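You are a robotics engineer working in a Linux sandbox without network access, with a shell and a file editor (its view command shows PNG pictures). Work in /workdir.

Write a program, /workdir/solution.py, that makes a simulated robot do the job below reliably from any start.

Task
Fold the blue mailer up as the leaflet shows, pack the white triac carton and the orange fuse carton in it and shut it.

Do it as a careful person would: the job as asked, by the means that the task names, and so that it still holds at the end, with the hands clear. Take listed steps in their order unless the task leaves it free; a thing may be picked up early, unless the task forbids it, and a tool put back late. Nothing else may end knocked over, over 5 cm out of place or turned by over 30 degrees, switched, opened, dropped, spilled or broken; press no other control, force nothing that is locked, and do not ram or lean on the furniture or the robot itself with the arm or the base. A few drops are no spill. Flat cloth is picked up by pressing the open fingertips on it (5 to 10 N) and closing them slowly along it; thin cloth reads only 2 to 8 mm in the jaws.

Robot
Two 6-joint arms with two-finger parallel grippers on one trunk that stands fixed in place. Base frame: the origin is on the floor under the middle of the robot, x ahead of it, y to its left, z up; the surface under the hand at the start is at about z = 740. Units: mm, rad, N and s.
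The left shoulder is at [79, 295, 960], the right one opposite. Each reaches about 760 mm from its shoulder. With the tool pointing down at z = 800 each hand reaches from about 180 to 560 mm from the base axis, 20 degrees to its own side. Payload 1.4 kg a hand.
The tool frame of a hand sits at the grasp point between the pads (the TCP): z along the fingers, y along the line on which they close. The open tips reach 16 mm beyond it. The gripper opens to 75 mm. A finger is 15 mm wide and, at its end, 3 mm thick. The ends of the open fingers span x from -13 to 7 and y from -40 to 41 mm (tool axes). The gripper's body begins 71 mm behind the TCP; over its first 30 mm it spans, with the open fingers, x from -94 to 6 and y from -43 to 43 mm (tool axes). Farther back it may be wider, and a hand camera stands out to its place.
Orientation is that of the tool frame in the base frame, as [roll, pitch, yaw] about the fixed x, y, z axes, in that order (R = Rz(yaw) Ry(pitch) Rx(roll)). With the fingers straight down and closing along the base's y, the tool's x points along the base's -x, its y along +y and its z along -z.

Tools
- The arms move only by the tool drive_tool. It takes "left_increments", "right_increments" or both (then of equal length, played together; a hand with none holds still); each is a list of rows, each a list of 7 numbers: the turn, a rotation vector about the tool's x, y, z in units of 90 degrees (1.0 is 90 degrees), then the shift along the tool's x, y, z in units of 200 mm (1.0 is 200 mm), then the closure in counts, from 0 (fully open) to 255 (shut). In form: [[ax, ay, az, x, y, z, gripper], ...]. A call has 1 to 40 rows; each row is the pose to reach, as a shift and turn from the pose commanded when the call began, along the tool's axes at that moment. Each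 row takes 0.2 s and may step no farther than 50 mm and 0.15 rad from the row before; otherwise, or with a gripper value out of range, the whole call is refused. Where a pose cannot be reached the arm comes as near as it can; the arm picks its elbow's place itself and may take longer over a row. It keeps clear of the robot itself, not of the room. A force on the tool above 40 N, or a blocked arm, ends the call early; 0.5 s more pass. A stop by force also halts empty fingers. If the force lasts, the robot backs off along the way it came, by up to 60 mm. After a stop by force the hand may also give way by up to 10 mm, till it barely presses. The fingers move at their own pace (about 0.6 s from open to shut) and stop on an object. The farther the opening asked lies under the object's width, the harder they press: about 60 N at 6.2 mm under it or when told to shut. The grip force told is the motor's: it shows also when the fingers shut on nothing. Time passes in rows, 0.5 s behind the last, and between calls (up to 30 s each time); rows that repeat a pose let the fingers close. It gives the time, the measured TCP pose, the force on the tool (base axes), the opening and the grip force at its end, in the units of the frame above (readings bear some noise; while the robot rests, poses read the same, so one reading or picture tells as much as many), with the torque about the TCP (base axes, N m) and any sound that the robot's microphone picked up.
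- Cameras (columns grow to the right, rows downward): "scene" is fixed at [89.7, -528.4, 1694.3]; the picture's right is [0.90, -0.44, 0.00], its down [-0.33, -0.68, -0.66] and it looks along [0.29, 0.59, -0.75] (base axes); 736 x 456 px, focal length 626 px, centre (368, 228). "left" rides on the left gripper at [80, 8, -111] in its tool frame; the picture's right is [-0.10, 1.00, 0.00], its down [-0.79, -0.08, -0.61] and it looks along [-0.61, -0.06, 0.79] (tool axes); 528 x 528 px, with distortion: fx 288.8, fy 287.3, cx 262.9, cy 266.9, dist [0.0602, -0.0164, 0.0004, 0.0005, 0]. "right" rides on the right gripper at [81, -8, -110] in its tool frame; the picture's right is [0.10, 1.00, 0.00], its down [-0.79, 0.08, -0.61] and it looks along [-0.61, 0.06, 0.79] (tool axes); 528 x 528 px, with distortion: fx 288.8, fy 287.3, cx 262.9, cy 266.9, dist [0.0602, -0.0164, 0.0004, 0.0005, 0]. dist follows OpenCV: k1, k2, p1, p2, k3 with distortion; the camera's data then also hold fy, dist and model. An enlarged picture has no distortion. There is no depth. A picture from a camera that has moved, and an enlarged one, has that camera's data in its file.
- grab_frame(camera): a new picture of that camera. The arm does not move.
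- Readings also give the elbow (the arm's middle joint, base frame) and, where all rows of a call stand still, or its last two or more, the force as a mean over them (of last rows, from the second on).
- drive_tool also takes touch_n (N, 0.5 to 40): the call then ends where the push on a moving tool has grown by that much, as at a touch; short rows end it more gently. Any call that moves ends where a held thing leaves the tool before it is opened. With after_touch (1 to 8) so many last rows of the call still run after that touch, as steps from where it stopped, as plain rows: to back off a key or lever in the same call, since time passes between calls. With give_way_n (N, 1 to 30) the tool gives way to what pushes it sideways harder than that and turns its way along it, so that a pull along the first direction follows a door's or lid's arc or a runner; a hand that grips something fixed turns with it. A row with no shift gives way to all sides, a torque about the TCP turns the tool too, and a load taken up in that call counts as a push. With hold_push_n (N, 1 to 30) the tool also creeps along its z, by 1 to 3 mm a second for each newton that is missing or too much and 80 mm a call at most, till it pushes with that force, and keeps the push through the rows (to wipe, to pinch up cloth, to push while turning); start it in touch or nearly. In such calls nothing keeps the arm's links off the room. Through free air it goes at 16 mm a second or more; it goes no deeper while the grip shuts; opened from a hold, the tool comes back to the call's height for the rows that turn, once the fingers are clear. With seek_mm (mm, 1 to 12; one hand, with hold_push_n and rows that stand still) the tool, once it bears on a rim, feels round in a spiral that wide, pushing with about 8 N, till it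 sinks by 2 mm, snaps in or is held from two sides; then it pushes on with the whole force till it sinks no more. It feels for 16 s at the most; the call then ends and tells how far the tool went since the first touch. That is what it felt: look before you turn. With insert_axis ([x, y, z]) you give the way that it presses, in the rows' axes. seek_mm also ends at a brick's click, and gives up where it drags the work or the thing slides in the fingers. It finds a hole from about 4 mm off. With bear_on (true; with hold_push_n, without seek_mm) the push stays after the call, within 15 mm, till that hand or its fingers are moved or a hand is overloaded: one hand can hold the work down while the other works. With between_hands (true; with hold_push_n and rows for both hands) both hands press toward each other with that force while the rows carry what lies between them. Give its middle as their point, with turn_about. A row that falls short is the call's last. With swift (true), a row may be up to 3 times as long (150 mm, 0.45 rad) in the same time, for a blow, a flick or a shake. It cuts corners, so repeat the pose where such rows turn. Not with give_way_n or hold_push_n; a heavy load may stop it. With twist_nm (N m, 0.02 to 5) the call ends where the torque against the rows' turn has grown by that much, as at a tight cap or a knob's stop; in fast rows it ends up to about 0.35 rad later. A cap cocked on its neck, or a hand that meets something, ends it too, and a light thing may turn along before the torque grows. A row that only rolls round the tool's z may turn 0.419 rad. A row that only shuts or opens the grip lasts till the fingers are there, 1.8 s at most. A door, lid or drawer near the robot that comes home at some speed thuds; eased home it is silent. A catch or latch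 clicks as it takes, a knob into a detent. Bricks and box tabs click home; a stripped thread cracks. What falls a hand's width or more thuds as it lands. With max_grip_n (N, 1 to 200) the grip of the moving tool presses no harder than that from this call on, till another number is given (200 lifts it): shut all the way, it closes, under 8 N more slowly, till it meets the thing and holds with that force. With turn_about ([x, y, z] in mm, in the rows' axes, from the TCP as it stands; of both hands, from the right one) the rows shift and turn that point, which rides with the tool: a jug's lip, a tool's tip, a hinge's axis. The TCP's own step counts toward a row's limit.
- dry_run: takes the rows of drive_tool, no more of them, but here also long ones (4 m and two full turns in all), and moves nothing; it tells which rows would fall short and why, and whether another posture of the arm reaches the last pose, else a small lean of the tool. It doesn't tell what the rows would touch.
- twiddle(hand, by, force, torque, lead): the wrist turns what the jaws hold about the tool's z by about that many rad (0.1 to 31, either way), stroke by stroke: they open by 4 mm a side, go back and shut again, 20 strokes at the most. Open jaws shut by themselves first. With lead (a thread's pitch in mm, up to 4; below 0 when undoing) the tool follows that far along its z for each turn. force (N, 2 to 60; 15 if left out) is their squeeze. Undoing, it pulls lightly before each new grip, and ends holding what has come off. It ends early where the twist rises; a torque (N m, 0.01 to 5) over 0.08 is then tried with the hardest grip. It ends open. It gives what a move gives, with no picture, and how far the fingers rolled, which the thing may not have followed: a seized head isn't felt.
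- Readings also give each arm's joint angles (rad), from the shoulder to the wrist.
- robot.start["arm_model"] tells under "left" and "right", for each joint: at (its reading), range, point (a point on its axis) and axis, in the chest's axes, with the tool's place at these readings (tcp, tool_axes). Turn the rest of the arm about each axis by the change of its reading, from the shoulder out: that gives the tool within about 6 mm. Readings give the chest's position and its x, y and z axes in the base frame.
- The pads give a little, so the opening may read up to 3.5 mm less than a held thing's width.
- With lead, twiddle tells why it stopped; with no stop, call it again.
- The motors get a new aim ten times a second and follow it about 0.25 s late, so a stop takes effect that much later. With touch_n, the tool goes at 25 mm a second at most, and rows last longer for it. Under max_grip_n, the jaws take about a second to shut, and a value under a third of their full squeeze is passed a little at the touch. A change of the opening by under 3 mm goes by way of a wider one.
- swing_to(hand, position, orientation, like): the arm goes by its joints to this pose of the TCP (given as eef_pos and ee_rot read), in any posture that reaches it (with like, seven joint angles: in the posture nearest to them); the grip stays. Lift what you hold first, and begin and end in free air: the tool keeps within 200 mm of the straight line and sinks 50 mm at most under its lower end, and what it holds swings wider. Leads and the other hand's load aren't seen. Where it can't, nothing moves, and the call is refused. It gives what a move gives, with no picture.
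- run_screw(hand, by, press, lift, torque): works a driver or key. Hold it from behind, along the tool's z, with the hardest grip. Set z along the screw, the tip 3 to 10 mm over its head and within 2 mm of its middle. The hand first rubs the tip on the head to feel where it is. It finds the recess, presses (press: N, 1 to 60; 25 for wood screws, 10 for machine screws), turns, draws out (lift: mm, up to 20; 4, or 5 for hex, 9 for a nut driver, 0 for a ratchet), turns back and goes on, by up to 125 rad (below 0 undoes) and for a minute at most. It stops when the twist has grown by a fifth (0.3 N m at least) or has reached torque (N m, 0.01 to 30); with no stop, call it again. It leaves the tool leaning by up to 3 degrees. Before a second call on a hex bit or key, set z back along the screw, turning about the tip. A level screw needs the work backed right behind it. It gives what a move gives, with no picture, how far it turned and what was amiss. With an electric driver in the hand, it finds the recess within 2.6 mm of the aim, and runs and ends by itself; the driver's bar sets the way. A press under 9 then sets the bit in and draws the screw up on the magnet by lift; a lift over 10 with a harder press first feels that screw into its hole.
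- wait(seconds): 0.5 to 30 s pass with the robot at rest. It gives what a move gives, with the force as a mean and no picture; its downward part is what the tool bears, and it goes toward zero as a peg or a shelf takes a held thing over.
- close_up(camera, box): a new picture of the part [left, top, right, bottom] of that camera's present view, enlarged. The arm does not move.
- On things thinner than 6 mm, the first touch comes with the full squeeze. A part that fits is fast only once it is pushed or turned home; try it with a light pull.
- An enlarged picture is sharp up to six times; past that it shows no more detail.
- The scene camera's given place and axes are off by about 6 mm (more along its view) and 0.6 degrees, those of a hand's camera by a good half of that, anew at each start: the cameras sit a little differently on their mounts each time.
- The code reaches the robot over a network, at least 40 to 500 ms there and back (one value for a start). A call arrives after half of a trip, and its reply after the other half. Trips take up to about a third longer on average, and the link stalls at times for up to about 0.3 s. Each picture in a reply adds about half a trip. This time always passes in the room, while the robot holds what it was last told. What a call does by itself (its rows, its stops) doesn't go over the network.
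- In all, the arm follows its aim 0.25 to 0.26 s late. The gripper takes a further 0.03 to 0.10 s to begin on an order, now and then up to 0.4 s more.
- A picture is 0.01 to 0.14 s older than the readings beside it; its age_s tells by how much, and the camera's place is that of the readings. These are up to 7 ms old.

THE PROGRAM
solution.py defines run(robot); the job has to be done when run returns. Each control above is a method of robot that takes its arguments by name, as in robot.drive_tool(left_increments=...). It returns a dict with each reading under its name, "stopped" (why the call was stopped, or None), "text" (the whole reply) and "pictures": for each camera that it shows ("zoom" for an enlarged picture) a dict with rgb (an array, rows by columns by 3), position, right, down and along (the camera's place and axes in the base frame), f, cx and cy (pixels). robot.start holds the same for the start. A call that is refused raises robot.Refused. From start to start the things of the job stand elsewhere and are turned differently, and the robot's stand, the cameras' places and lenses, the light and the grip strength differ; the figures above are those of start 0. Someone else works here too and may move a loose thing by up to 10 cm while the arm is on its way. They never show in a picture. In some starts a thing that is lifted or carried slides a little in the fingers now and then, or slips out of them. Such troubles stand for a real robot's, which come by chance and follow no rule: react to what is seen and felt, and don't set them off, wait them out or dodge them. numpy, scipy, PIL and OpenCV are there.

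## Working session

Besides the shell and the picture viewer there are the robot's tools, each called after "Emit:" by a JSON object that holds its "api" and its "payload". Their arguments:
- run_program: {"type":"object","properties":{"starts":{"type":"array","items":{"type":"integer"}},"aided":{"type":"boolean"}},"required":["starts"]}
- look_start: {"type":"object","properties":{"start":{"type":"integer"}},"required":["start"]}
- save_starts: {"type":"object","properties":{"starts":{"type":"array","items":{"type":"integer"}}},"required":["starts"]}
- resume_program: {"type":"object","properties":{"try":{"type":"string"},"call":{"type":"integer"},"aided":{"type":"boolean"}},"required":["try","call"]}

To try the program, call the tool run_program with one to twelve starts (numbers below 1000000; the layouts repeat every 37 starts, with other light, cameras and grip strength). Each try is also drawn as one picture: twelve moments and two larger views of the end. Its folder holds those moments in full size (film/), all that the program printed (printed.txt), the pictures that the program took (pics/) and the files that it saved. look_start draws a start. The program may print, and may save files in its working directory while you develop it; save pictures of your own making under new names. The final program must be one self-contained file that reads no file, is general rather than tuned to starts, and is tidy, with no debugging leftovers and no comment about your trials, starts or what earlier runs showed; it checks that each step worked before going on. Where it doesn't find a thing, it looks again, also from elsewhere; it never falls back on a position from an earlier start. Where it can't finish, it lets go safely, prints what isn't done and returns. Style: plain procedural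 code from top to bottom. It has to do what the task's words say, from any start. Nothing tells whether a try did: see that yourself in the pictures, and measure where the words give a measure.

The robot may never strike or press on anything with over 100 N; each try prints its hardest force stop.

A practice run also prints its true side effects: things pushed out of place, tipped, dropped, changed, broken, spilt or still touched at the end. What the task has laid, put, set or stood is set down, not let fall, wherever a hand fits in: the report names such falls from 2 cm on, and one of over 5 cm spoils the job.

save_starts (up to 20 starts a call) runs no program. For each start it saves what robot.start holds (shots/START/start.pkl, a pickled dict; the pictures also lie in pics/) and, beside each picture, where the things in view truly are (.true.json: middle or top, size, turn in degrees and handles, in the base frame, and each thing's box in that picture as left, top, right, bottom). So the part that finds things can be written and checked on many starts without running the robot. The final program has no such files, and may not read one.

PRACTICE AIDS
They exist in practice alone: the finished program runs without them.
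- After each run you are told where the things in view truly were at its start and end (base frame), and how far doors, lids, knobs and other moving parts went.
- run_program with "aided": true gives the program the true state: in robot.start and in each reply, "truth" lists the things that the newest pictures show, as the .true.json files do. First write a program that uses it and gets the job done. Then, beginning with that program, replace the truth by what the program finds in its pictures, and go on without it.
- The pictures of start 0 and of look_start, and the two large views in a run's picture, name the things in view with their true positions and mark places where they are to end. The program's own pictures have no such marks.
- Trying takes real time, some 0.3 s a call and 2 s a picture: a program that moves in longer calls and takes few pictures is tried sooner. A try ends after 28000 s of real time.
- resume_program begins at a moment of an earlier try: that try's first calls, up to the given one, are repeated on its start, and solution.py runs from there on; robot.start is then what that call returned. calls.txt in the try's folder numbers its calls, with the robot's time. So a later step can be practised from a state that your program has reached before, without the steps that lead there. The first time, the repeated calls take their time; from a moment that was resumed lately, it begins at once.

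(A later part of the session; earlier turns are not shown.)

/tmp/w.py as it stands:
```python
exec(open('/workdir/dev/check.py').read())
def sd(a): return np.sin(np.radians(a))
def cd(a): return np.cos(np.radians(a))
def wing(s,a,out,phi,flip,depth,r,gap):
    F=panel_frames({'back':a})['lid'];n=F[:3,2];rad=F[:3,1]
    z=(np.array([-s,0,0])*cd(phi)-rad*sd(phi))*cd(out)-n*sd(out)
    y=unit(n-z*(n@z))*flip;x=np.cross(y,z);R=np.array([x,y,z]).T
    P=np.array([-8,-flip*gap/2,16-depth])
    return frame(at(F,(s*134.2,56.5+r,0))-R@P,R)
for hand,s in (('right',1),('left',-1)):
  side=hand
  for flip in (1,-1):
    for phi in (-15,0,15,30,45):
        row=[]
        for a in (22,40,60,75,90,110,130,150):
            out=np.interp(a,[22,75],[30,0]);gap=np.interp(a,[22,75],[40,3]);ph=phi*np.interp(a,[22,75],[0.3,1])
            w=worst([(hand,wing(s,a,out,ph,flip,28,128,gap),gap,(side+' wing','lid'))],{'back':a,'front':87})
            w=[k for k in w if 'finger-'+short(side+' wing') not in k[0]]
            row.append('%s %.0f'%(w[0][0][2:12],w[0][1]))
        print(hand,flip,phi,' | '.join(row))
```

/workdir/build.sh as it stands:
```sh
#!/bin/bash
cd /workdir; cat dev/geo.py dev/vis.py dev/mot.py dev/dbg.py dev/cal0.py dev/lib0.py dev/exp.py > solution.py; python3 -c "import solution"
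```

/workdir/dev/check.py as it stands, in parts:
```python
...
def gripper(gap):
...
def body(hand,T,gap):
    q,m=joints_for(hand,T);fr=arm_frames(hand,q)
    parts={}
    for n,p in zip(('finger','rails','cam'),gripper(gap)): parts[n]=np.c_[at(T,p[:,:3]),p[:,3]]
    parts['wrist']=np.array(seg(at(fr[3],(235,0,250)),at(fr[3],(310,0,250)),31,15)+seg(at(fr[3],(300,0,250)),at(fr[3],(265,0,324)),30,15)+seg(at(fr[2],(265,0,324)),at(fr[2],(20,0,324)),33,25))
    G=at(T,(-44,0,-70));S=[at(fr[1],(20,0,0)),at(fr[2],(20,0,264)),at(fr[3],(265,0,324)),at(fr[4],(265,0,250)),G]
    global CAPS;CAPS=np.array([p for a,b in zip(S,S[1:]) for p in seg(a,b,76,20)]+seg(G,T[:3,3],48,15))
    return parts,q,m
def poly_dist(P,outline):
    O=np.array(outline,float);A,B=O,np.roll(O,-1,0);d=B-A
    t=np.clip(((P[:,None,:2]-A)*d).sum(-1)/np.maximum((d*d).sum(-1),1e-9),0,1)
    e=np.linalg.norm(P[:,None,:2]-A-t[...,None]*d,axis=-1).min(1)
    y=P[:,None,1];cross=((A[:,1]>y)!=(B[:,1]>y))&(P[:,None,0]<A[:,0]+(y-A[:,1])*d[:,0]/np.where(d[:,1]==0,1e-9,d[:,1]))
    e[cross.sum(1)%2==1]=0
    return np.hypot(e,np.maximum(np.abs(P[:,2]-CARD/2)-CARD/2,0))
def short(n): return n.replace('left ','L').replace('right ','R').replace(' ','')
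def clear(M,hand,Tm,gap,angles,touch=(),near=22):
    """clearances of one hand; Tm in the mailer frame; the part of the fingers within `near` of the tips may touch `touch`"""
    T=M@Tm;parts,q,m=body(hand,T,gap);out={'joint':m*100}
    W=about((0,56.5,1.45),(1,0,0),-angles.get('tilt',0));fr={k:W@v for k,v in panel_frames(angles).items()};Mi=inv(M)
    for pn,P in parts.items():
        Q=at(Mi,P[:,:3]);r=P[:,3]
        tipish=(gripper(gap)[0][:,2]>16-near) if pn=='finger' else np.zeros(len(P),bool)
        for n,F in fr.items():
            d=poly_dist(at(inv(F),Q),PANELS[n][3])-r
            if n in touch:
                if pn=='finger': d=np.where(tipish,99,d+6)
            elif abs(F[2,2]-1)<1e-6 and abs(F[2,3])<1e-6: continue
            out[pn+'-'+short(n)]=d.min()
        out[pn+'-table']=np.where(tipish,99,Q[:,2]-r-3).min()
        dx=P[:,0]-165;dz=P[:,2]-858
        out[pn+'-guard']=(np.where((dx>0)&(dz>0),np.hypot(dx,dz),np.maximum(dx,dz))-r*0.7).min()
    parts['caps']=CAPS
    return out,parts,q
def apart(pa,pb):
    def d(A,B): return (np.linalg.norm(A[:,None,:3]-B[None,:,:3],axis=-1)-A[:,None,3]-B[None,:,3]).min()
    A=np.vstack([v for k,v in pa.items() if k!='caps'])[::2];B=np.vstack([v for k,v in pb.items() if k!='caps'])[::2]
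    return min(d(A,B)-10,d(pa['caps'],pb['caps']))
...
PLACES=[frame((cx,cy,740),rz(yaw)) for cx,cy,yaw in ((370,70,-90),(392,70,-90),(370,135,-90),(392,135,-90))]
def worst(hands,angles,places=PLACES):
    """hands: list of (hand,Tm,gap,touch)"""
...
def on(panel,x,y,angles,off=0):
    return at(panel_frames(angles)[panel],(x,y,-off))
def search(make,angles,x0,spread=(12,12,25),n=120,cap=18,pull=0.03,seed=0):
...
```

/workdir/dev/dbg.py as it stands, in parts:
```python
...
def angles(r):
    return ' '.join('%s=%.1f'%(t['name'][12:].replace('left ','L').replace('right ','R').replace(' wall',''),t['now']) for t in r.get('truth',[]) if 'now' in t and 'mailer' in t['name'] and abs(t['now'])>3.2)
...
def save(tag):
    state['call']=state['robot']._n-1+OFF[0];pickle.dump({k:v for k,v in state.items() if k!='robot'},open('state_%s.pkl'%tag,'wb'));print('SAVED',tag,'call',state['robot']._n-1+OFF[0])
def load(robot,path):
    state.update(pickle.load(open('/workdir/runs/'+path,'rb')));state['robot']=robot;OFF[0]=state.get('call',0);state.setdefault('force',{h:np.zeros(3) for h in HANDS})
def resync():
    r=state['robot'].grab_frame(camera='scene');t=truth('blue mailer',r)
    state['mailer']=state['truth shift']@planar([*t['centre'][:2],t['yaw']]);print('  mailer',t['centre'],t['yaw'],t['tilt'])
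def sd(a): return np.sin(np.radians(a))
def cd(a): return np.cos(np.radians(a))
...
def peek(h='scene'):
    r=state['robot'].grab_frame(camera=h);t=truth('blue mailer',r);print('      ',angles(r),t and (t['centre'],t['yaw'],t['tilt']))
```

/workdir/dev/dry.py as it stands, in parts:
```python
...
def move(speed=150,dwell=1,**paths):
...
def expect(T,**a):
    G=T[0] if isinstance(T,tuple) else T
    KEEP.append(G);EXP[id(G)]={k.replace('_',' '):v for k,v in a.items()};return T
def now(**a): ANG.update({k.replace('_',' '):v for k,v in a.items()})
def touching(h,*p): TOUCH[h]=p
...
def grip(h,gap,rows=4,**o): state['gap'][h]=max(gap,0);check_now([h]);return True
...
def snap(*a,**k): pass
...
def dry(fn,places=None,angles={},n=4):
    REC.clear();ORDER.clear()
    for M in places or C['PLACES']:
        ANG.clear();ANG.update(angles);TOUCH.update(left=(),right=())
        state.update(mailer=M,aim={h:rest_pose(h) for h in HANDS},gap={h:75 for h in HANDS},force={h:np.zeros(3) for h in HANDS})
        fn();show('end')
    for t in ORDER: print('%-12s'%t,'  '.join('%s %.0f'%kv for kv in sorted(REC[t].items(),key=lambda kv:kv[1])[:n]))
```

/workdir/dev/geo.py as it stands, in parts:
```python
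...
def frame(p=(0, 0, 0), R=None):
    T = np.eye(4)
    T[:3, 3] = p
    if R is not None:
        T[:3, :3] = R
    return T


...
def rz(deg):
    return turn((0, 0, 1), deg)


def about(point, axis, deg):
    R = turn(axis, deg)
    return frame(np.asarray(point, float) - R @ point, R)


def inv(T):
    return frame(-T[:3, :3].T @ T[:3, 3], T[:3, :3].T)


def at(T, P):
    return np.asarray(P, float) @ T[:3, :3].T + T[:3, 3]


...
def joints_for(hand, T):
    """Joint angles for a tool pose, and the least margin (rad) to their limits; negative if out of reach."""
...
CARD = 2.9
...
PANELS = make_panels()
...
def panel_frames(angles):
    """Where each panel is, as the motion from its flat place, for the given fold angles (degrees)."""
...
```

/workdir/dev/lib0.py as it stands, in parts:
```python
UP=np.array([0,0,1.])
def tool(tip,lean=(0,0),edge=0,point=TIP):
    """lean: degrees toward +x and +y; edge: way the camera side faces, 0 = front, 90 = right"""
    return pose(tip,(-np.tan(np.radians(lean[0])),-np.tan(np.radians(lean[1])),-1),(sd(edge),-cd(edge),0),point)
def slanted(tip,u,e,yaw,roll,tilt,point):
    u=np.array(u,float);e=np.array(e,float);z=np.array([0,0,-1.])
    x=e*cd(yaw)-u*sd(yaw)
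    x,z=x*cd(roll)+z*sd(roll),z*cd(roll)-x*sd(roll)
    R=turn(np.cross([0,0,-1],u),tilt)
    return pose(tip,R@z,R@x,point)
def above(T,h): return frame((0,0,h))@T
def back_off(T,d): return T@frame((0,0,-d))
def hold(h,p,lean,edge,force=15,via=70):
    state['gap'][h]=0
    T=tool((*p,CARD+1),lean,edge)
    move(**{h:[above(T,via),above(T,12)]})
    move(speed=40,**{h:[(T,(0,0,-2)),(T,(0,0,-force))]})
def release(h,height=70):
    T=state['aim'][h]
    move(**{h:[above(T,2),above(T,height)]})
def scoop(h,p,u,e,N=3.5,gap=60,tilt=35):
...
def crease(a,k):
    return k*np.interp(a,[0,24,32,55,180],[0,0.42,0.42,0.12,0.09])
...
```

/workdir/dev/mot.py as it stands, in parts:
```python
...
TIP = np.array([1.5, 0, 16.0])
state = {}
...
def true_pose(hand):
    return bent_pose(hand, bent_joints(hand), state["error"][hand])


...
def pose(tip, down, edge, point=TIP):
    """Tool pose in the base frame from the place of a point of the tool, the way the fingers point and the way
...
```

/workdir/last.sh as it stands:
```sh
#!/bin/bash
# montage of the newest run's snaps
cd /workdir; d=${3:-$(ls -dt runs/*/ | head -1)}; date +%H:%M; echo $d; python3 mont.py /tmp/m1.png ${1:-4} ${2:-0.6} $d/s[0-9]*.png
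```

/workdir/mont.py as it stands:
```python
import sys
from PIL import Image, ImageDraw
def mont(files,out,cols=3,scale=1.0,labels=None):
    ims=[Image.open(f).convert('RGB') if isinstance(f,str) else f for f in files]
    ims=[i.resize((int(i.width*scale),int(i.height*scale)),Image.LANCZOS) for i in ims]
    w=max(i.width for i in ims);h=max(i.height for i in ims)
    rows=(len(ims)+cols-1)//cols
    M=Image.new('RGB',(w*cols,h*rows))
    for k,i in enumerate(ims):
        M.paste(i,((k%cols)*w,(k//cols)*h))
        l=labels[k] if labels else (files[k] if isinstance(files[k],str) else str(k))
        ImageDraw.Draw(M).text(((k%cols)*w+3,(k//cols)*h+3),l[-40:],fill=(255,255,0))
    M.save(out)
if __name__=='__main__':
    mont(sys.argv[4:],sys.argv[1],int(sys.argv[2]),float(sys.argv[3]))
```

```bash
cd /workdir; sed -i '/^for hand,s in/,$d' /tmp/w.py; cat > /tmp/w2.py <<'E'
exec(open('/tmp/w.py').read())
np.set_printoptions(precision=2)
for phi in (20,30,40):
  for a in (140,150,155):
    for out in (0,10):
      for M in PLACES[:3:2]+[frame((420,70,740),rz(-90))]:
        T=M@wing(1,a,out,phi,1,28,128,3)
        print(phi,a,out,M[:2,3],*joints_for('right',T))
E
python3 /tmp/w2.py
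```

```text
20 140 0 [370.  70.] [ 0.47  0.76  1.23 -3.24  0.8   1.14] -0.1432231845823484
20 140 0 [370. 135.] [ 0.69  0.76  1.09 -3.16  0.59  1.05] -0.05734514788110401
20 140 0 [420.  70.] [ 0.39  0.73  1.05 -3.    0.88  1.18] 0.09877834146197939
20 140 10 [370.  70.] [ 0.52  1.04  1.21 -3.71  0.67  0.99] -0.6144231302995524
20 140 10 [370. 135.] [ 0.74  0.96  1.08 -3.52  0.45  0.96] -0.4234583697576717
20 140 10 [420.  70.] [ 0.42  0.95  1.06 -3.46  0.77  1.  ] -0.3640230152453925
20 150 0 [370.  70.] [ 0.52  1.05  1.23 -3.61  0.73  1.23] -0.514606616319329
20 150 0 [370. 135.] [ 0.75  0.98  1.09 -3.45  0.51  1.17] -0.34625313359646137
20 150 0 [420.  70.] [ 0.42  0.95  1.08 -3.34  0.83  1.26] -0.2394514063609221
20 150 10 [370.  70.] [ 0.56  1.31  1.14 -4.    0.62  1.09] -0.8979536840413331
20 150 10 [370. 135.] [ 0.79  1.19  1.03 -3.77  0.39  1.09] -0.6681999283114379
20 150 10 [420.  70.] [ 0.45  1.18  1.02 -3.75  0.73  1.1 ] -0.648124618736889
20 155 0 [370.  70.] [ 0.54  1.19  1.2  -3.77  0.7   1.28] -0.6672394259488086
20 155 0 [370. 135.] [ 0.77  1.1   1.07 -3.57  0.47  1.23] -0.4719724826055729
20 155 0 [420.  70.] [ 0.43  1.07  1.06 -3.49  0.81  1.31] -0.389946486008407
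20 155 10 [370.  70.] [ 0.58  1.42  1.09 -4.1   0.6   1.15] -0.9980453535237932
20 155 10 [370. 135.] [ 0.81  1.3   0.98 -3.86  0.37  1.16] -0.7632612426251608
20 155 10 [420.  70.] [ 0.46  1.29  0.98 -3.86  0.72  1.15] -0.7598669408176084
30 140 0 [370.  70.] [ 0.58  0.64  1.27 -3.09  0.55  1.15] 0.005381565438524749
30 140 0 [370. 135.] [ 0.78  0.65  1.11 -2.98  0.35  1.07] 0.11976136760941936
30 140 0 [420.  70.] [ 0.47  0.62  1.1  -2.88  0.64  1.2 ] 0.2188355205146526
30 140 10 [370.  70.] [ 0.63  0.91  1.27 -3.56  0.42  1.05] -0.45510746453277307
30 140 10 [370. 135.] [ 0.84  0.84  1.12 -3.34  0.21  1.01] -0.2425727576504002
30 140 10 [420.  70.] [ 0.51  0.83  1.12 -3.31  0.53  1.08] -0.21401893663935168
30 150 0 [370.  70.] [ 0.64  0.98  1.28 -3.54  0.45  1.23] -0.44310246911121576
30 150 0 [370. 135.] [ 0.85  0.89  1.12 -3.33  0.25  1.17] -0.2252756430916074
30 150 0 [420.  70.] [ 0.52  0.88  1.13 -3.28  0.57  1.27] -0.1805106502299898
30 150 10 [370.  70.] [ 0.69  1.24  1.21 -3.92  0.34  1.15] -0.8162615620494682
30 150 10 [370. 135.] [ 0.9   1.1   1.07 -3.65  0.13  1.13] -0.5486047539539198
30 150 10 [420.  70.] [ 0.55  1.11  1.09 -3.66  0.48  1.17] -0.5648455787065405
30 155 0 [370.  70.] [ 0.67  1.14  1.25 -3.73  0.41  1.28] -0.629733647644088
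30 155 0 [370. 135.] [ 0.88  1.02  1.1  -3.48  0.2   1.23] -0.37930031394507635
30 155 0 [420.  70.] [ 0.54  1.02  1.12 -3.46  0.54  1.32] -0.36127139882191894
30 155 10 [370.  70.] [ 0.71  1.38  1.15 -4.04  0.31  1.21] -0.9431990009185784
30 155 10 [370. 135.] [ 0.92  1.23  1.02 -3.77  0.1   1.2 ] -0.6705649905265165
30 155 10 [420.  70.] [ 0.57  1.24  1.04 -3.8   0.46  1.22] -0.7036620209489959
40 140 0 [370.  70.] [ 0.69  0.52  1.28 -2.92  0.28  1.13] 0.17867281955710146
40 140 0 [370. 135.] [ 0.88  0.55  1.09 -2.79  0.11  1.05] 0.3135822390330718
40 140 0 [420.  70.] [ 0.57  0.54  1.11 -2.75  0.39  1.19] 0.3467113075618746
40 140 10 [370.  70.] [ 0.74  0.78  1.29 -3.37  0.15  1.08] -0.2652586869489304
40 140 10 [370. 135.] [ 0.93  0.73  1.11 -3.14 -0.03  1.03] -0.03861766416279533
40 140 10 [420.  70.] [ 0.61  0.73  1.15 -3.16  0.28  1.12] -0.061194452349560446
40 150 0 [370.  70.] [ 0.77  0.88  1.3  -3.42  0.17  1.21] -0.31772344997226076
40 150 0 [370. 135.] [ 0.95  0.8   1.12 -3.17 -0.01  1.15] -0.06542507792496766
40 150 0 [420.  70.] [ 0.62  0.81  1.16 -3.19  0.3   1.26] -0.09315313396249714
40 150 10 [370.  70.] [ 0.82  1.15  1.24 -3.79  0.05  1.18] -0.693864801360462
40 150 10 [370. 135.] [ 1.    1.01  1.08 -3.49 -0.13  1.15] -0.3944352427296791
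40 150 10 [420.  70.] [ 0.66  1.04  1.13 -3.57  0.21  1.21] -0.4661755824808993
40 155 0 [370.  70.] [ 0.8   1.07  1.27 -3.63  0.11  1.26] -0.5329698043079127
40 155 0 [370. 135.] [ 0.99  0.95  1.1  -3.34 -0.06  1.21] -0.24167792805307675
40 155 0 [420.  70.] [ 0.65  0.96  1.15 -3.4   0.26  1.3 ] -0.29782252729148695
40 155 10 [370.  70.] [ 0.85  1.31  1.18 -3.95  0.01  1.24] -0.8492808874362563
40 155 10 [370. 135.] [ 1.03  1.15  1.03 -3.64 -0.16  1.22] -0.542873355421531
40 155 10 [420.  70.] [ 0.68  1.19  1.08 -3.73  0.18  1.26] -0.6300763257537643
```

```bash
cd /workdir; cat > dev/exp.py <<'E'
def local(hand): return inv(state['mailer'])@true_pose(hand)
def shifted(T,v): return frame(state['mailer'][:3,:3]@v)@T
def front():
    hold('left',(-45,90),(-30,0),-75,25);show('hold','left')
    u,e,X=(0,1,0),(1,0,0),62
    touching('right','front')
    P=scoop('right',(X,-117.6),u,e)
    def frame_of(floor,front): return about((0,56.5,1.45),(1,0,0),-floor)@panel_frames({'front':front})['front']
    def lift(a):
        tilt=np.interp(a,[35,55],[35,28]);d=np.interp(a,[42,56],[17,28])
        tip=at(frame_of(a,4),(X,-117.6,0))+d*np.array([0,sd(tilt),-cd(tilt)])
        return expect((slanted(tip,u,e,0,np.interp(a,[36,56],[27,48]),tilt,P),np.array([0,sd(a),cd(a)])*crease(a,1.22)/0.174+(0,0.5,0)),tilt=a,back=a,front=4)
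    move(speed=70,right=[lift(a) for a in (12,18,24,30,36,42,48,56)]);show('56','right',pt=P)
    def B(floor,front,push=None):
        T=slanted(at(frame_of(floor,front),(X,-89.6,1.45)),u,e,0,48,90-floor-front,TIP)
        return expect((T,-UP*(crease(front,1.22)/0.113/cd(floor)+0.5 if push is None else push)),tilt=floor,back=max(floor,23),front=front)
    state['gap']['right']=0
    move(speed=40,dwell=4,right=B(64,6,0));show('pinch','right')
    move(speed=70,right=[B(70-a,a) for a in (14,22,30,38,46)]);show('f46','right')
    release('left',40);move(left=tool((-130,5,100),(-35,0),-80))
    move(speed=70,right=[B(70-a,a) for a in (54,62,70)]+[B(0,a,2.5) for a in (85,100,115,130,147)]);show('f145','right');peek()
    a=147
    if 'robot' in state:
      for k in range(2):
        y=local('right')[:3,1];got=np.degrees(np.arctan2(abs(y[1]),-abs(y[2])));print('got',got)
        a+=149-got
        move(speed=40,dwell=5,right=B(0,a,2.5));peek()
      state['robot'].wait(seconds=15)
    move(speed=70,right=[B(0,a,2) for a in (130,115,100,88)]);resync()
    hold('left',(-52,8),(-35,0),-85,25,via=70);show('hold2','left')
    move(right=B(0,88,0))
    grip('right',40);now(front=87);T=back_off(state['aim']['right'],50);move(right=[T,above(T,40)]);resync();peek();save('front');show('off','right')
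def back():
    touching('right','right wing','lid')
    def W(a,depth=28,gap=40,out=None,phi=None,force=0,drop=0):
        F=panel_frames({'back':a,'lid':3})['lid'];n,rad=F[:3,2],F[:3,1]
        out=np.interp(a,[22,75],[28,0]);phi=np.interp(a,[22,75],[8,32])
        z=(np.array([-1,0,0])*cd(phi)-rad*sd(phi))*cd(out)-n*sd(out)
        return expect((pose(at(F,(134.2,184,-drop)),z,np.cross(n,z),np.array([-8,-gap/2,16-depth])),force*n),back=a)
    state['gap']['right']=50
    T=W(22,gap=50,drop=6)[0]
    move(right=[tool((190,60,110),(45,-10),10),shifted(T,(45,0,12))]);show('pre','right')
    move(speed=80,right=T);show('under','right');snap('under',(60,100,40),120)
    move(speed=70,right=[W(a,gap=50,force=1.3) for a in (28,36,45,55,65,76)]);show('b75','right');snap('b75',(60,60,80),150)
    state['gap']['right']=0
    T=W(76,gap=3)[0]
    move(speed=40,dwell=4,right=T);show('pinch','right');peek()
    G=inv(state['mailer']@panel_frames({'back':76,'lid':3})['right wing'])@T
    def R(b,dz=0,lid=None,force=None):
        ang={'back':b,'lid':np.interp(b,[75,90,120,146],[8,8,4,-2]) if lid is None else lid,'right wing':np.interp(b,[105,140],[0,-13])}
        return expect((above(state['mailer']@panel_frames(ang)['right wing']@G,dz),-UP*(np.interp(b,[75,110,146],[2.5,3,4.5]) if force is None else force)),**ang)
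    move(speed=70,right=R(84));release('left',70);move(left=tool((-200,-20,130),(-30,0),-60));show('free','right')
    move(speed=90,right=[R(b) for b in (92,100,110,120,130,138,146)]);show('b146','right');snap('b146',(0,0,40),170)
    if 'robot' in state:
      for k in range(2):
        move(speed=40,dwell=10,right=R(148+2*k));show('over','right');peek()
      state['robot'].wait(seconds=12)
    move(speed=90,right=[R(b,lid=0,force=2) for b in (138,130,120,110,100,90)]+[R(88,lid=0,force=0)])
    grip('right',40);T=back_off(state['aim']['right'],60);move(right=T);resync();snap('up',(0,0,60),170);save('walls');show('off','right')
def run(robot):
    load(robot,'022_start15/state_cal.pkl')
    front();back()
E
./build.sh; cat > /tmp/d.py <<'E'
exec(open('/workdir/dev/dry.py').read())
_show=show
def show(tag,*a,**k): _show(sys._getframe(1).f_code.co_name[:3]+' '+tag)
def f(): front();back()
dry(f)
E
time python3 /tmp/d.py
```

```text
fro hold     l:finger-table 22  r:q3 42  l:q3 45  l:cam-table 54
sco edge     r:finger-table 21  r:finger-guard 22  l:finger-table 22  r:finger-front 27
sco up       l:finger-table 22  arms 23  r:finger-table 27  r:finger-front 33
sco tilt     r:rails-guard 2  r:finger-guard 18  r:wrist-guard 19  l:finger-table 22
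sco on       r:rails-guard 8  r:wrist-guard 21  l:finger-table 22  r:finger-guard 24
fro 56       r:finger-Rfrontear 0  r:finger-front 7  r:rails-guard 18  l:finger-table 22
fro pinch    r:finger-Rfrontear 0  r:finger-front 6  l:cam-Linner 17  l:finger-table 22
fro f46      r:finger-Rfrontear 0  r:finger-front 6  l:finger-table 22  l:cam-Linner 26
fro f145     r:finger-Rfrontear 0  r:joint 3  r:finger-front 6  r:rails-table 7
fro hold2    r:finger-Rfrontear 0  r:finger-front 6  l:finger-table 21  r:cam-table 21
fro off      r:finger-Rfrontear 0  r:finger-front 6  l:finger-table 21  l:rails-Lfrontear 23
bac pre      l:finger-table 21  l:rails-Lfrontear 24  l:rails-front 25  r:joint 38
bac under    r:finger-Rwing 10  l:finger-table 21  l:rails-Lfrontear 24  l:rails-front 25
bac b75      r:finger-Rwing 6  l:wrist-Lwing 16  l:rails-Lbackear 20  l:rails-Lwing 20
bac pinch    r:finger-Rwing 8  l:wrist-Lwing 16  l:rails-Lbackear 20  l:rails-Lwing 20
bac free     l:wrist-Lwing -4  l:wrist-flap -3  l:wrist-lid -3  l:rails-lid 0
bac b146     r:finger-Rwing 6  r:finger-Rfrontear 25  r:q2 26  r:finger-front 35
bac off      r:finger-Rwing 6  r:q2 33  l:q3 39  r:finger-Rfrontear 39
dry end      
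real	0m9.312s
user	0m9.416s
sys	0m0.088s
```

```bash
cd /workdir; python3 - <<'E'
s=open('dev/exp.py').read()
s=s.replace("hold('left',(-52,8),(-35,0),-85,25,via=70)","hold('left',(-52,2),(-35,0),-85,25,via=70)")
s=s.replace("move(speed=70,right=R(84));release('left',70);move(left=tool((-200,-20,130),(-30,0),-60));show('free','right')","move(speed=70,right=R(76));H=state['aim']['left'];move(left=[above(H,3),back_off(above(H,10),90),tool((-200,-20,130),(-30,0),-60)]);show('free','right')")
s=s.replace("for b in (92,100,110","for b in (84,92,100,110")
open('dev/exp.py','w').write(s)
E
./build.sh; python3 /tmp/d.py | tail -7
```

```text
bac under    r:finger-Rwing 10  l:rails-Lfrontear 19  l:rails-front 19  l:finger-table 21
bac b75      r:finger-Rwing 6  l:rails-Lfrontear 19  l:rails-front 19  l:wrist-Lwing 21
bac pinch    r:finger-Rwing 8  l:rails-Lfrontear 19  l:rails-front 19  l:wrist-Lwing 21
bac free     r:finger-Rwing 6  l:wrist-Lwing 10  l:wrist-lid 13  l:wrist-flap 14
bac b146     r:finger-Rwing 6  r:finger-Rfrontear 25  r:q2 26  r:finger-front 35
bac off      r:finger-Rwing 6  r:q2 33  l:q3 39  r:finger-Rfrontear 39
dry end      
```

Emit:
{"api": "resume_program", "payload": {"try": "022_start15", "call": 42, "aided": true}}

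```text
start 15: the program ran to its end; ended at 178 s after 49 calls; force stops 0; side effects: none; picture: runs/030_start15/film.png
truly, at the start (base frame, mm): blue mailer middle [395.0, 89.0, 741.0], turned -86.0 degrees; white triac carton middle [431.0, -225.0, 749.0], turned -122.0 degrees; blue mailer inside top [399.0, 89.0, 743.0], turned -86.0 degrees; orange fuse carton middle [676.0, -140.0, 749.0], turned 146.0 degrees; blue mailer front wall middle [309.0, 82.0, 741.0], turned to -0.0 degrees (shut 90.0, open 0.0); scrap tray middle [385.0, -505.0, 751.0], turned -90.0 degrees; blue mailer left front ear middle [302.0, 197.0, 741.0], turned to -0.0 degrees (shut 90.0, open 0.0); blue mailer right front ear middle [318.0, -32.0, 741.0], turned to -0.0 degrees (shut 90.0, open 0.0); blue mailer left outer wall middle [387.0, 212.0, 741.0], turned to -0.0 degrees (shut 90.0, open 0.0); blue mailer right outer wall middle [404.0, -35.0, 741.0], turned to -0.0 degrees (shut 90.0, open 0.0); blue mailer left wall top middle [384.0, 246.0, 741.0], turned to 0.0 degrees (shut 90.0, open 0.0); blue mailer back wall middle [482.0, 95.0, 741.0], turned to -0.0 degrees (shut 90.0, open 0.0); cartridge fuse middle [419.0, -680.0, 751.0], turned -90.0 degrees; blue mailer right wall top middle [407.0, -69.0, 741.0], turned to 0.0 degrees (shut 90.0, open 0.0); blue mailer left back ear middle [473.0, 209.0, 741.0], turned to 0.0 degrees (shut 90.0, open 0.0); fuse rest middle [440.0, -680.0, 745.0], turned -90.0 degrees
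truly, at the end (base frame, mm): blue mailer middle [391.0, 90.0, 741.0], turned -85.0 degrees; white triac carton middle [431.0, -225.0, 749.0], turned -122.0 degrees; blue mailer inside top [395.0, 90.0, 743.0], turned -85.0 degrees; orange fuse carton middle [676.0, -140.0, 749.0], turned 146.0 degrees; blue mailer right lid wing middle [470.0, -9.0, 857.0], turned to 0.8 degrees (shut 90.0, open 0.0); blue mailer left lid wing middle [453.0, 200.0, 857.0], turned to 0.4 degrees (shut 90.0, open 0.0); blue mailer right back ear middle [461.0, -20.0, 770.0], turned to -1.2 degrees (shut 90.0, open 0.0); blue mailer left inner wall middle [376.0, 280.0, 742.0], turned to -0.0 degrees (shut 90.0, open 0.0); blue mailer left wall top middle [379.0, 247.0, 742.0], turned to 0.0 degrees (shut 90.0, open 0.0); blue mailer left front ear middle [323.0, 200.0, 770.0], turned to -1.6 degrees (shut 90.0, open 0.0); blue mailer right inner wall middle [407.0, -101.0, 743.0], turned to 0.0 degrees (shut 90.0, open 0.0); blue mailer right wall top middle [404.0, -67.0, 742.0], turned to 0.0 degrees (shut 90.0, open 0.0); blue mailer left back ear middle [443.0, 209.0, 770.0], turned to -1.2 degrees (shut 90.0, open 0.0); blue mailer left outer wall middle [382.0, 214.0, 742.0], turned to 0.1 degrees (shut 90.0, open 0.0); blue mailer right outer wall middle [401.0, -34.0, 742.0], turned to 0.7 degrees (shut 90.0, open 0.0); blue mailer right front ear middle [339.0, -29.0, 770.0], turned to -5.7 degrees (shut 90.0, open 0.0)
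truly, parts that move: blue mailer front wall turns from 90 (shut) to 0 (open) degrees: -0 at the start, -0.1 to 143.5 on the way, 85.2 at the end; blue mailer left front ear turns from 90 (shut) to 0 (open) degrees: -0 at the start, -15 to -0 on the way, -1.6 at the end; blue mailer right front ear turns from 90 (shut) to 0 (open) degrees: -0 at the start, -16.7 to -0 on the way, -5.7 at the end; blue mailer left outer wall turns from 90 (shut) to 0 (open) degrees: -0 at the start, -1.9 to 3.1 on the way, 0.1 at the end; blue mailer right outer wall turns from 90 (shut) to 0 (open) degrees: -0 at the start, -0 to 2.7 on the way, 0.7 at the end; blue mailer left wall top turns from 90 (shut) to 0 (open) degrees: 0 at the start, 0 to 0 on the way, 0 at the end; blue mailer back wall turns from 90 (shut) to 0 (open) degrees: -0 at the start, -0 to 82.5 on the way, 82.5 at the end; blue mailer right wall top turns from 90 (shut) to 0 (open) degrees: 0 at the start, 0 to 0 on the way, 0 at the end
 back=22.5 ([405.0, 89.0, 749.0], -91.0, 5)
got 145.58542467908083
       Rfront ear=-13.9 front=142.5 Lfront ear=-12.5 back=22.5 ([409.0, 91.0, 751.0], -93.0, 6)
got 148.446186649995
       Rfront ear=-15.4 front=143.2 Lfront ear=-14.3 back=22.5 ([409.0, 91.0, 750.0], -93.0, 6)
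  mailer [396.0, 85.0, 742.0] -86.0 0
hold2 #65  l tip [-58.7  -8.   -0.2] off [ -6.7 -10.   -4.1] F [  0.4   0.  -24.4] gap 0.0 Rfront ear=-5.8 front=87.9 back=22.1
  mailer [396.0, 85.0, 741.0] -86.0 0
       front=85.7 Rfront ear=-5.7 back=22.1 ([396.0, 85.0, 741.0], -86.0, 0)
SAVED front call 70
off #70  r tip [ 99.5 -59.4 106.9] off [ 0.3 -0.6 -1. ] F [ 0.6 -0.3  0.7] gap 40.3 front=85.7 Rfront ear=-5.8 back=22.1
pre #71  r tip [145.4 158.8  60.1] off [ 1.  -0.8  0.5] F [-0.2  0.1  0.2] gap 50.4 front=85.6 back=22.1
under #72  r tip [ 99.5 159.8  51.1] off [0.1 0.2 3.5] F [ 0.1 -0.2  0. ] gap 50.4 front=85.6 back=22.3
  snap under front=85.6 back=22.3 ([396.0, 85.0, 741.0], -86.0, 0)
b75 #74  r tip [118.3  59.5 104.6] off [ 2.8  3.  -3.3] F [-0.3 -1.9  0.7] gap 50.4 Rlid wing=11.6 front=85.6 back=67.7 lid=7.3
  snap b75 Rlid wing=11.6 front=85.6 back=67.7 lid=7.3 ([396.0, 85.0, 741.0], -86.0, 0)
pinch #76  r tip [121.4  78.9 100.6] off [ 5.9 -0.6 -2.9] F [-1.7  0.4 -0.3] gap 2.0 front=85.5 back=70.1 lid=7.5
       front=85.5 back=70.1 lid=7.5 ([394.0, 84.0, 741.0], -88.0, 0)
free #79  r tip [119.8  74.3 101.2] off [ 4.3 -1.6 -2.8] F [-0.8  0.1 -2. ] gap 2.0 lid=11.8 back=70.6
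b146 #80  r tip [114.1 -24.6  72.1] off [-0.5  0.3  4.8] F [-2.   1.6 -6.7] gap 2.2 Rlid wing=-10.4 Rfront ear=-5.7 lid=7.6 front=85.2
  snap b146 Rlid wing=-10.4 Rfront ear=-5.7 lid=7.6 front=85.2 ([386.0, 91.0, 742.0], -84.0, 0)
over #82  r tip [114.  -26.9  69.2] off [-0.6  0.2  4.8] F [-2.7  2.4 -7.2] gap 2.2 Rlid wing=-10.4 Rfront ear=-5.7 Rback ear=-6.0 lid=7.6 front=85.2 Lback ear=-6.0
       Rlid wing=-10.4 Rfront ear=-5.7 Rback ear=-6.1 lid=7.6 front=85.2 Lback ear=-6.1 ([386.0, 91.0, 741.0], -84.0, 0)
over #84  r tip [113.6 -28.8  66.6] off [-1.1  0.5  5.1] F [-2.8  2.6 -7.9] gap 2.2 Rlid wing=-10.2 Rfront ear=-5.7 Rback ear=-8.5 lid=8.6 front=85.2 Lback ear=-8.5
       Rlid wing=-10.2 Rfront ear=-5.7 Rback ear=-8.6 lid=8.6 front=85.2 Lback ear=-8.6 ([386.0, 91.0, 741.0], -83.0, 0)
  mailer [391.0, 90.0, 741.0] -85.0 0
  snap up Rfront ear=-5.7 ([391.0, 90.0, 741.0], -85.0, 0)
SAVED walls call 91
off #91  r tip [174.7  63.2 134.2] off [ 1.8  0.3 -3.6] F [-0.8  0.6 -0.3] gap 40.0 Rfront ear=-5.7
```

```bash
cd /workdir; ./last.sh 2 0.7; head -12 runs/030_start15/printed.txt | cut -c1-200
```

```text
19:01
runs/030_start15/
hold #44  l tip [-49.   82.5   1.3] off [-4.  -7.5 -2.6] F [  0.2   0.  -24.3] gap 0.0 
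edge #46  r tip [  64.2 -114.9   -2. ] off [ 2.2  1.7 -2. ] F [-0.   2.5 -0.2] gap 60.2 
up #47  r tip [  64.3 -114.2    8.6] off [ 2.3  2.4 -2.4] F [-0.3  2.6  1. ] gap 60.2 
tilt #48  r tip [  63.8 -111.2   14.8] off [1.8 4.4 1.8] F [0.4 1.8 1.2] gap 60.2 back=5.3
on #49  r tip [  63.1 -112.4   11.3] off [ 1.1 -8.8 -4.7] F [-0.6  3.5 -1.4] gap 60.2 back=4.2
56 #50  r tip [ 59.2 -31.8 120.8] off [-2.8 -6.4 -1.8] F [0.8 1.9 0.9] gap 60.2 back=52.0 front=5.7
pinch #51  r tip [ 62.5 -11.3 127.1] off [ 0.5 -7.  -7. ] F [0.7 0.4 1.6] gap 2.2 back=57.1 front=14.3
f46 #52  r tip [ 62.3 -56.4  77.3] off [ 0.3  1.6 -1.3] F [ 3.5 -2.9  1.3] gap 2.2 back=24.9 front=43.1
f145 #55  r tip [ 58.7 -24.2  29.6] off [-3.3  4.6 10.1] F [-0.6  0.4 -3.6] gap 2.5 Rfront ear=-5.5 front=139.7 Lfront ear=-5.2 back=22.5
       Rfront ear=-5.8 front=139.8 Lfront ear=-5.5 back=22.5 ([405.0, 89.0, 749.0], -91.0, 5)
got 145.58542467908083
       Rfront ear=-13.9 front=142.5 Lfront ear=-12.5 back=22.5 ([409.0, 91.0, 751.0], -93.0, 6)
```

View /tmp/m1.png

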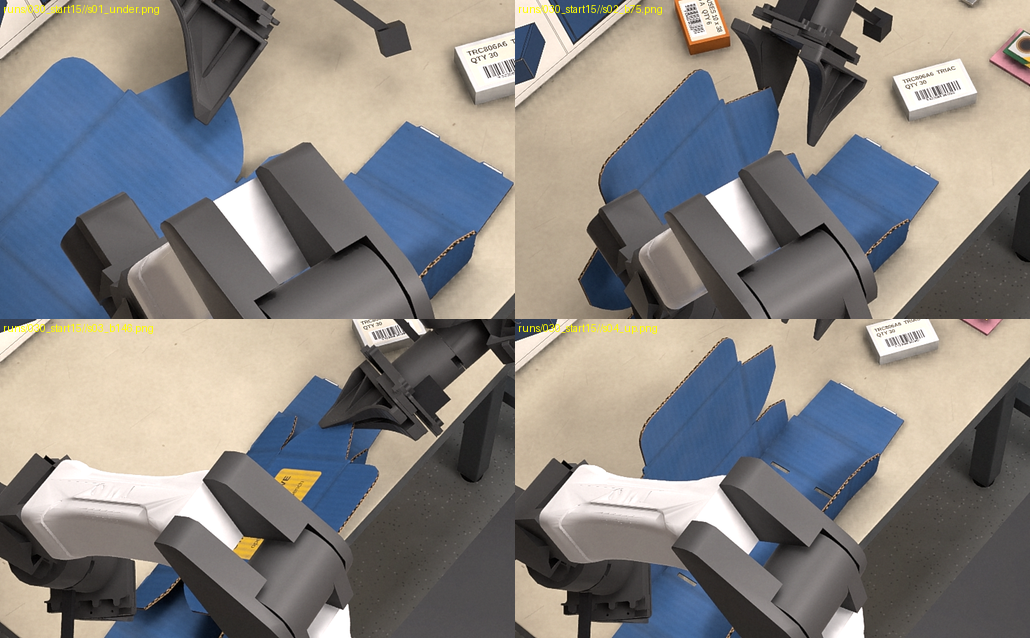

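```bash
cd /workdir; cat > /tmp/e.py <<'E'
exec(open('/workdir/dev/check.py').read())
import sys
def sd(a): return np.sin(np.radians(a))
def cd(a): return np.cos(np.radians(a))
for hand,other,s in (('right','left',1),('left','right',-1)):
  H=tool(other,(-s*50,0,4),35,0,85)
  for end,t in (('front',-1),('back',1)):
    name=hand+' '+end+' ear'
    for x0 in ((40,10,-80),(40,10,80),(40,10,0)):
      row=[];x=x0
      for e in (-25,25,70,110,150):
        ang={'front':88,'back':88,name:e}
        if end=='back': ang[hand+' front ear']=80
        def make(x):
            return [(hand,tool(hand,on(name,s*128,t*(56.5+15),ang,4),*x),0,(name,)),(other,H,0,())]
        x=search(make,ang,x,n=45,pull=0.04)
        w=worst(make(x),ang)[0]
        row.append('%s %s %.0f'%(x,w[0],w[1]))
      print(name,' | '.join(row));sys.stdout.flush()
E
time python3 /tmp/e.py
```

```text
right front ear [ 38.  14. -74.] l:wrist-Lwing -2 | [ 38.  14. -74.] l:wrist-Lwing -2 | [ 38.  14. -74.] l:wrist-Lwing -2 | [ 38.  14. -74.] l:wrist-Lwing -2 | [ 35.   7. -69.] l:wrist-Lwing -2
right front ear [40. 10. 80.] l:wrist-Lwing -2 | [40. 10. 80.] l:wrist-Lwing -2 | [40. 10. 80.] l:wrist-Lwing -2 | [40. 10. 80.] l:wrist-Lwing -2 | [46. 10. 81.] l:wrist-Lwing -2
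right front ear [40. 10.  0.] l:wrist-Lwing -2 | [40. 10.  0.] l:wrist-Lwing -2 | [36. 16.  3.] l:wrist-Lwing -2 | [35. 21.  1.] l:wrist-Lwing -2 | [35. 21.  1.] l:wrist-Lwing -2
right back ear [ 40.  10. -80.] l:wrist-Lwing -2 | [ 40.  10. -80.] l:wrist-Lwing -2 | [ 40.  10. -80.] l:wrist-Lwing -2 | [ 40.  10. -80.] l:wrist-Lwing -2 | [ 40.  10. -78.] l:wrist-Lwing -2
right back ear [43. 11. 73.] l:wrist-Lwing -2 | [38. 17. 80.] l:wrist-Lwing -2 | [38. 17. 80.] l:wrist-Lwing -2 | [38. 17. 80.] l:wrist-Lwing -2 | [52. 23. 86.] l:wrist-Lwing -2
right back ear [40. 10.  0.] l:wrist-Lwing -2 | [40. 10.  0.] l:wrist-Lwing -2 | [40. 10.  2.] l:wrist-Lwing -2 | [44. 21. -1.] l:wrist-Lwing -2 | [53. 32. -7.] l:wrist-Lwing -2
left front ear [ 35.  13. -80.] r:wrist-flap -3 | [ 35.  13. -80.] r:wrist-flap -3 | [ 35.  13. -80.] r:wrist-flap -3 | [ 35.  13. -80.] r:wrist-flap -3 | [ 28.   1. -78.] r:wrist-flap -3
left front ear [40. 10. 80.] r:wrist-flap -3 | [40. 10. 80.] r:wrist-flap -3 | [40. 10. 80.] r:wrist-flap -3 | [40. 10. 80.] r:wrist-flap -3 | [46. 10. 81.] r:wrist-flap -3
left front ear [40. 10.  0.] r:wrist-flap -3 | [40. 10.  0.] r:wrist-flap -3 | [36. 16.  3.] r:wrist-flap -3 | [31. 23.  5.] r:wrist-flap -3 | [35. 16.  3.] r:wrist-flap -3
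left back ear [ 38.  10. -76.] r:wrist-flap -3 | [ 38.  10. -76.] r:wrist-flap -3 | [ 38.  10. -76.] r:wrist-flap -3 | [ 38.  10. -76.] r:wrist-flap -3 | [ 38.  10. -76.] r:wrist-flap -3
left back ear [49. -2. 71.] r:wrist-flap -3 | [57.  3. 66.] r:wrist-flap -3 | [62.  2. 54.] r:wrist-flap -3 | [68.  5. 46.] r:wrist-flap -3 | [68.  5. 46.] r:wrist-flap -3
left back ear [40. 10.  0.] r:wrist-flap -3 | [40. 10.  0.] r:wrist-flap -3 | [45. 21. -1.] r:wrist-flap -3 | [45. 21. -1.] r:wrist-flap -3 | [ 62.  42. -21.] r:wrist-flap -3
real	3m27.295s
user	3m19.774s
sys	0m3.578s
```

```bash
cd /workdir; python3 - <<'E'
s=open('dev/check.py').read()
a=s.index('def clear(');b=s.index('def apart(')
s=s[:a]+'''_F={}
BOX={n:(np.min(p[3],0),np.max(p[3],0)) for n,p in PANELS.items()}
def frames_for(angles):
    key=tuple(sorted(angles.items()))
    if key not in _F:
        W=about((0,56.5,1.45),(1,0,0),-angles.get('tilt',0));_F[key]={k:inv(W@v) for k,v in panel_frames(angles).items()}
    return _F[key]
_C={}
def against_panels(pn,Q,r,tipish,fr,touch,out):
    for n,Fi in fr.items():
        if n not in touch and abs(Fi[2,2]-1)<1e-6 and abs(Fi[2,3])<1e-6: continue
        L=at(Fi,Q);lo,hi=BOX[n]
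        rough=np.sqrt((np.maximum(np.maximum(lo-L[:,:2],L[:,:2]-hi),0)**2).sum(1)+np.maximum(np.abs(L[:,2]-CARD/2)-CARD/2,0)**2)-r
        if n in touch and pn=='finger': rough=np.where(tipish,99,rough)
        m=rough<min(45,rough.min()+15)
        if not m.any(): continue
        out[pn+'-'+short(n)]=(poly_dist(L[m],PANELS[n][3])-r[m]).min()+(6 if n in touch and pn=='finger' else 0)
def clear(M,hand,Tm,gap,angles,touch=(),near=22):
    T=M@Tm;parts,q,m=body(hand,T,gap);out={'joint':m*100};caps=CAPS
    fr=frames_for(angles);Mi=inv(M);key=(np.round(Tm,3).tobytes(),gap,id(fr),tuple(touch));known=key in _C
    if len(_C)>5000: _C.clear();known=False
    own=_C.setdefault(key,{})
    for pn,P in parts.items():
        Q=at(Mi,P[:,:3]);r=P[:,3]
        tipish=(gripper(gap)[0][:,2]>16-near) if pn=='finger' else np.zeros(len(P),bool)
        if pn=='wrist': against_panels(pn,Q,r,tipish,fr,touch,out)
        elif not known: against_panels(pn,Q,r,tipish,fr,touch,own)
        out[pn+'-table']=np.where(tipish,99,Q[:,2]-r-3).min()
        dx=P[:,0]-165;dz=P[:,2]-858
        out[pn+'-guard']=(np.where((dx>0)&(dz>0),np.hypot(dx,dz),np.maximum(dx,dz))-r*0.7).min()
    parts['caps']=caps;out.update(own)
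    return out,parts,q
'''+s[b:]
s=s.replace("def d(A,B): return (np.linalg.norm(A[:,None,:3]-B[None,:,:3],axis=-1)-A[:,None,3]-B[None,:,3]).min()","def d(A,B): return (cdist(A[:,:3],B[:,:3])-A[:,None,3]-B[None,:,3]).min()")
s=s.replace("np.set_printoptions","from scipy.spatial.distance import cdist\nnp.set_printoptions",1)
open('dev/check.py','w').write(s)
E
cat > /tmp/e.py <<'E'
exec(open('/workdir/dev/check.py').read())
import sys,time
ang={'front':88,'back':88}
for hand,s in (('right',1),('left',-1)):
  for x0 in ((35,8,85,5),(35,8,-85,5),(35,30,0,10)):
    make=lambda x:[(hand,tool(hand,(s*45,x[3],4),*x[:3]),0,())]
    t=time.time();x=search(make,ang,x0,spread=(8,8,15,5),n=60,cap=25);print(hand,x,worst(make(x),ang)[:3],time.time()-t)
E
export OMP_NUM_THREADS=1 OPENBLAS_NUM_THREADS=1; time python3 /tmp/e.py
```

```text
right [11.  9. 91. 10.] [('r:rails-front', np.float64(16.487346334289636)), ('r:rails-lid', np.float64(17.498529214231155)), ('r:wrist-flap', np.float64(21.36011340159679))] 0.41586899757385254
right [ 28.  23. -72.  17.] [('r:rails-Rfrontear', np.float64(8.25042378031805)), ('r:rails-front', np.float64(8.453299249406179)), ('r:joint', np.float64(9.077005141201688))] 0.3515310287475586
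right [17. 44.  5. 21.] [('r:rails-front', np.float64(9.185014393082705)), ('r:rails-Rfrontear', np.float64(9.764167339246564)), ('r:finger-lid', np.float64(13.619527415790714))] 0.3538544178009033
left [21. 18. 84. 18.] [('l:rails-front', np.float64(11.066681733991153)), ('l:rails-Lfrontear', np.float64(21.155415687443423)), ('l:rails-lid', np.float64(21.71008445983047))] 0.4654860496520996
left [ 17.  20. -92.  26.] [('l:joint', np.float64(14.530821869290001)), ('l:rails-Lwing', np.float64(14.697114627457044)), ('l:finger-table', np.float64(15.630276353457816))] 0.34690141677856445
left [17. 44.  5. 21.] [('l:rails-front', np.float64(9.185014393082705)), ('l:rails-Lfrontear', np.float64(9.764167339246516)), ('l:finger-lid', np.float64(13.619527415790714))] 0.33006882667541504
real	0m3.155s
user	0m2.545s
sys	0m0.191s
```

```bash
cd /workdir; cat > /tmp/e.py <<'E'
exec(open('/workdir/dev/check.py').read())
import sys,time
def fmt(w): return '  '.join('%s %.0f'%kv for kv in w)
for hand,s in (('right',1),('left',-1)):
 for ear in (0,85):
  ang={'front':90,'back':90,hand+' front ear':ear,hand+' back ear':ear}
  for X in (30,55):
   for x0 in ((15,10,85,10),(35,8,85,5),(50,3,85,0),(35,8,-85,5),(20,35,40,10)):
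    make=lambda x:[(hand,tool(hand,(s*X,x[3],4),*x[:3]),0,())]
    x=search(make,ang,x0,spread=(8,8,12,6),n=150,cap=25,pull=0.01);print(hand,ear,X,x,fmt(worst(make(x),ang)[:3]))
E
export OMP_NUM_THREADS=1 OPENBLAS_NUM_THREADS=1; time python3 /tmp/e.py
```

```text
right 0 30 [  9.   5. 101.   1.] r:rails-front 16  r:rails-lid 18  r:wrist-flap 19
right 0 30 [26. 21. 82. 25.] r:rails-front 14  r:rails-lid 15  r:rails-Rwing 18
right 0 30 [26. 21. 82. 26.] r:rails-lid 14  r:rails-front 15  r:rails-Rwing 17
right 0 30 [ 26.  22. -73.  18.] r:rails-Rwing 3  r:joint 4  r:rails-front 8
right 0 30 [22. 21. 83. 26.] r:rails-front 14  r:rails-lid 15  r:rails-Rwing 21
right 0 55 [  3.   6. 101.  -0.] r:rails-front 16  r:rails-lid 20  r:finger-front 21
right 0 55 [14. 25. 84. 31.] r:rails-front 14  r:rails-lid 17  r:rails-Rwing 17
right 0 55 [ 36.  -4. 117.  -5.] r:rails-Rfrontear 11  r:rails-front 14  r:rails-Rwing 15
right 0 55 [ 31.  20. -67.  14.] r:rails-Rfrontear 9  r:rails-Rwing 9  r:finger-Rbackear 12
right 0 55 [17. 24. 84. 30.] r:rails-front 14  r:rails-Rwing 16  r:rails-lid 16
right 85 30 [  9.   5. 101.   1.] r:rails-front 16  r:rails-lid 18  r:wrist-flap 19
right 85 30 [  8.   5. 105.  -0.] r:rails-front 16  r:rails-lid 19  r:cam-Rwing 20
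right 85 30 [26. 22. 82. 26.] r:rails-front 13  r:rails-lid 16  r:rails-Rwing 18
right 85 30 [ 40.  31. -58.  19.] r:finger-Rbackear 0  r:rails-Rfrontear 0  r:rails-Rwing 2
right 85 30 [13. 25. 85. 32.] r:rails-front 15  r:rails-lid 17  r:finger-back 21
right 85 55 [ 2. 19. 89. 26.] r:rails-lid 14  r:rails-front 15  r:rails-Rwing 24
right 85 55 [  3.   5. 101.  -4.] r:rails-front 16  r:finger-front 18  r:rails-lid 23
right 85 55 [  4.   5. 104.  -0.] r:rails-front 17  r:rails-lid 19  r:finger-front 21
right 85 55 [ 29.  13. -75.  14.] r:finger-Rbackear 0  r:finger-Rfrontear 3  r:rails-Rfrontear 5
right 85 55 [ 7. 19. 88. 25.] r:rails-front 14  r:rails-lid 15  r:rails-Rwing 19
left 0 30 [  8.   7. 106.   3.] l:rails-front 14  l:wrist-flap 17  l:rails-lid 19
left 0 30 [23. 21. 83. 25.] l:rails-front 13  l:rails-lid 16  l:rails-Lwing 21
left 0 30 [22. 21. 83. 26.] l:rails-front 14  l:rails-lid 15  l:rails-Lwing 21
left 0 30 [  6.  26. -84.  30.] l:rails-Lwing 10  l:rails-front 12  l:joint 14
left 0 30 [21. 22. 84. 27.] l:rails-front 14  l:rails-lid 16  l:finger-table 22
left 0 55 [10. 20. 87. 27.] l:rails-lid 14  l:rails-front 15  l:rails-Lwing 16
left 0 55 [14. 25. 84. 31.] l:rails-front 14  l:rails-lid 17  l:rails-Lwing 17
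left 0 55 [32. 21. 82. 25.] l:rails-Lwing 13  l:rails-front 14  l:rails-lid 14
left 0 55 [  9.  11. -88.  11.] l:rails-front 12  l:wrist-Lwing 13  l:rails-Lfrontear 13
left 0 55 [17. 24. 84. 30.] l:rails-front 14  l:rails-Lwing 16  l:rails-lid 16
left 85 30 [  8.   7. 106.   3.] l:rails-front 14  l:wrist-flap 17  l:rails-lid 19
left 85 30 [  2.   6. 104.  -3.] l:rails-front 15  l:finger-front 16  l:wrist-flap 18
left 85 30 [25. 21. 83. 26.] l:rails-front 14  l:rails-lid 14  l:rails-Lwing 18
left 85 30 [ 29.  10. -93.   5.] l:finger-Lbackear 1  l:rails-Lfrontear 1  l:finger-Lfrontear 1
left 85 30 [13. 25. 85. 32.] l:rails-front 15  l:rails-lid 17  l:finger-back 21
left 85 55 [  4.   8. 101.  -1.] l:rails-front 13  l:finger-front 17  l:wrist-flap 19
left 85 55 [ 3. 26. 88. 34.] l:rails-front 16  l:rails-lid 16  l:finger-back 19
left 85 55 [  2.   7. 103.  -3.] l:rails-front 14  l:finger-front 16  l:wrist-flap 20
left 85 55 [ 16.  14. -90.  -7.] l:finger-Lfrontear 1  l:finger-Lbackear 8  l:rails-front 8
left 85 55 [ 7. 19. 87. 24.] l:rails-front 13  l:rails-lid 15  l:rails-Lwing 20
real	0m34.758s
user	0m33.780s
sys	0m0.064s
```

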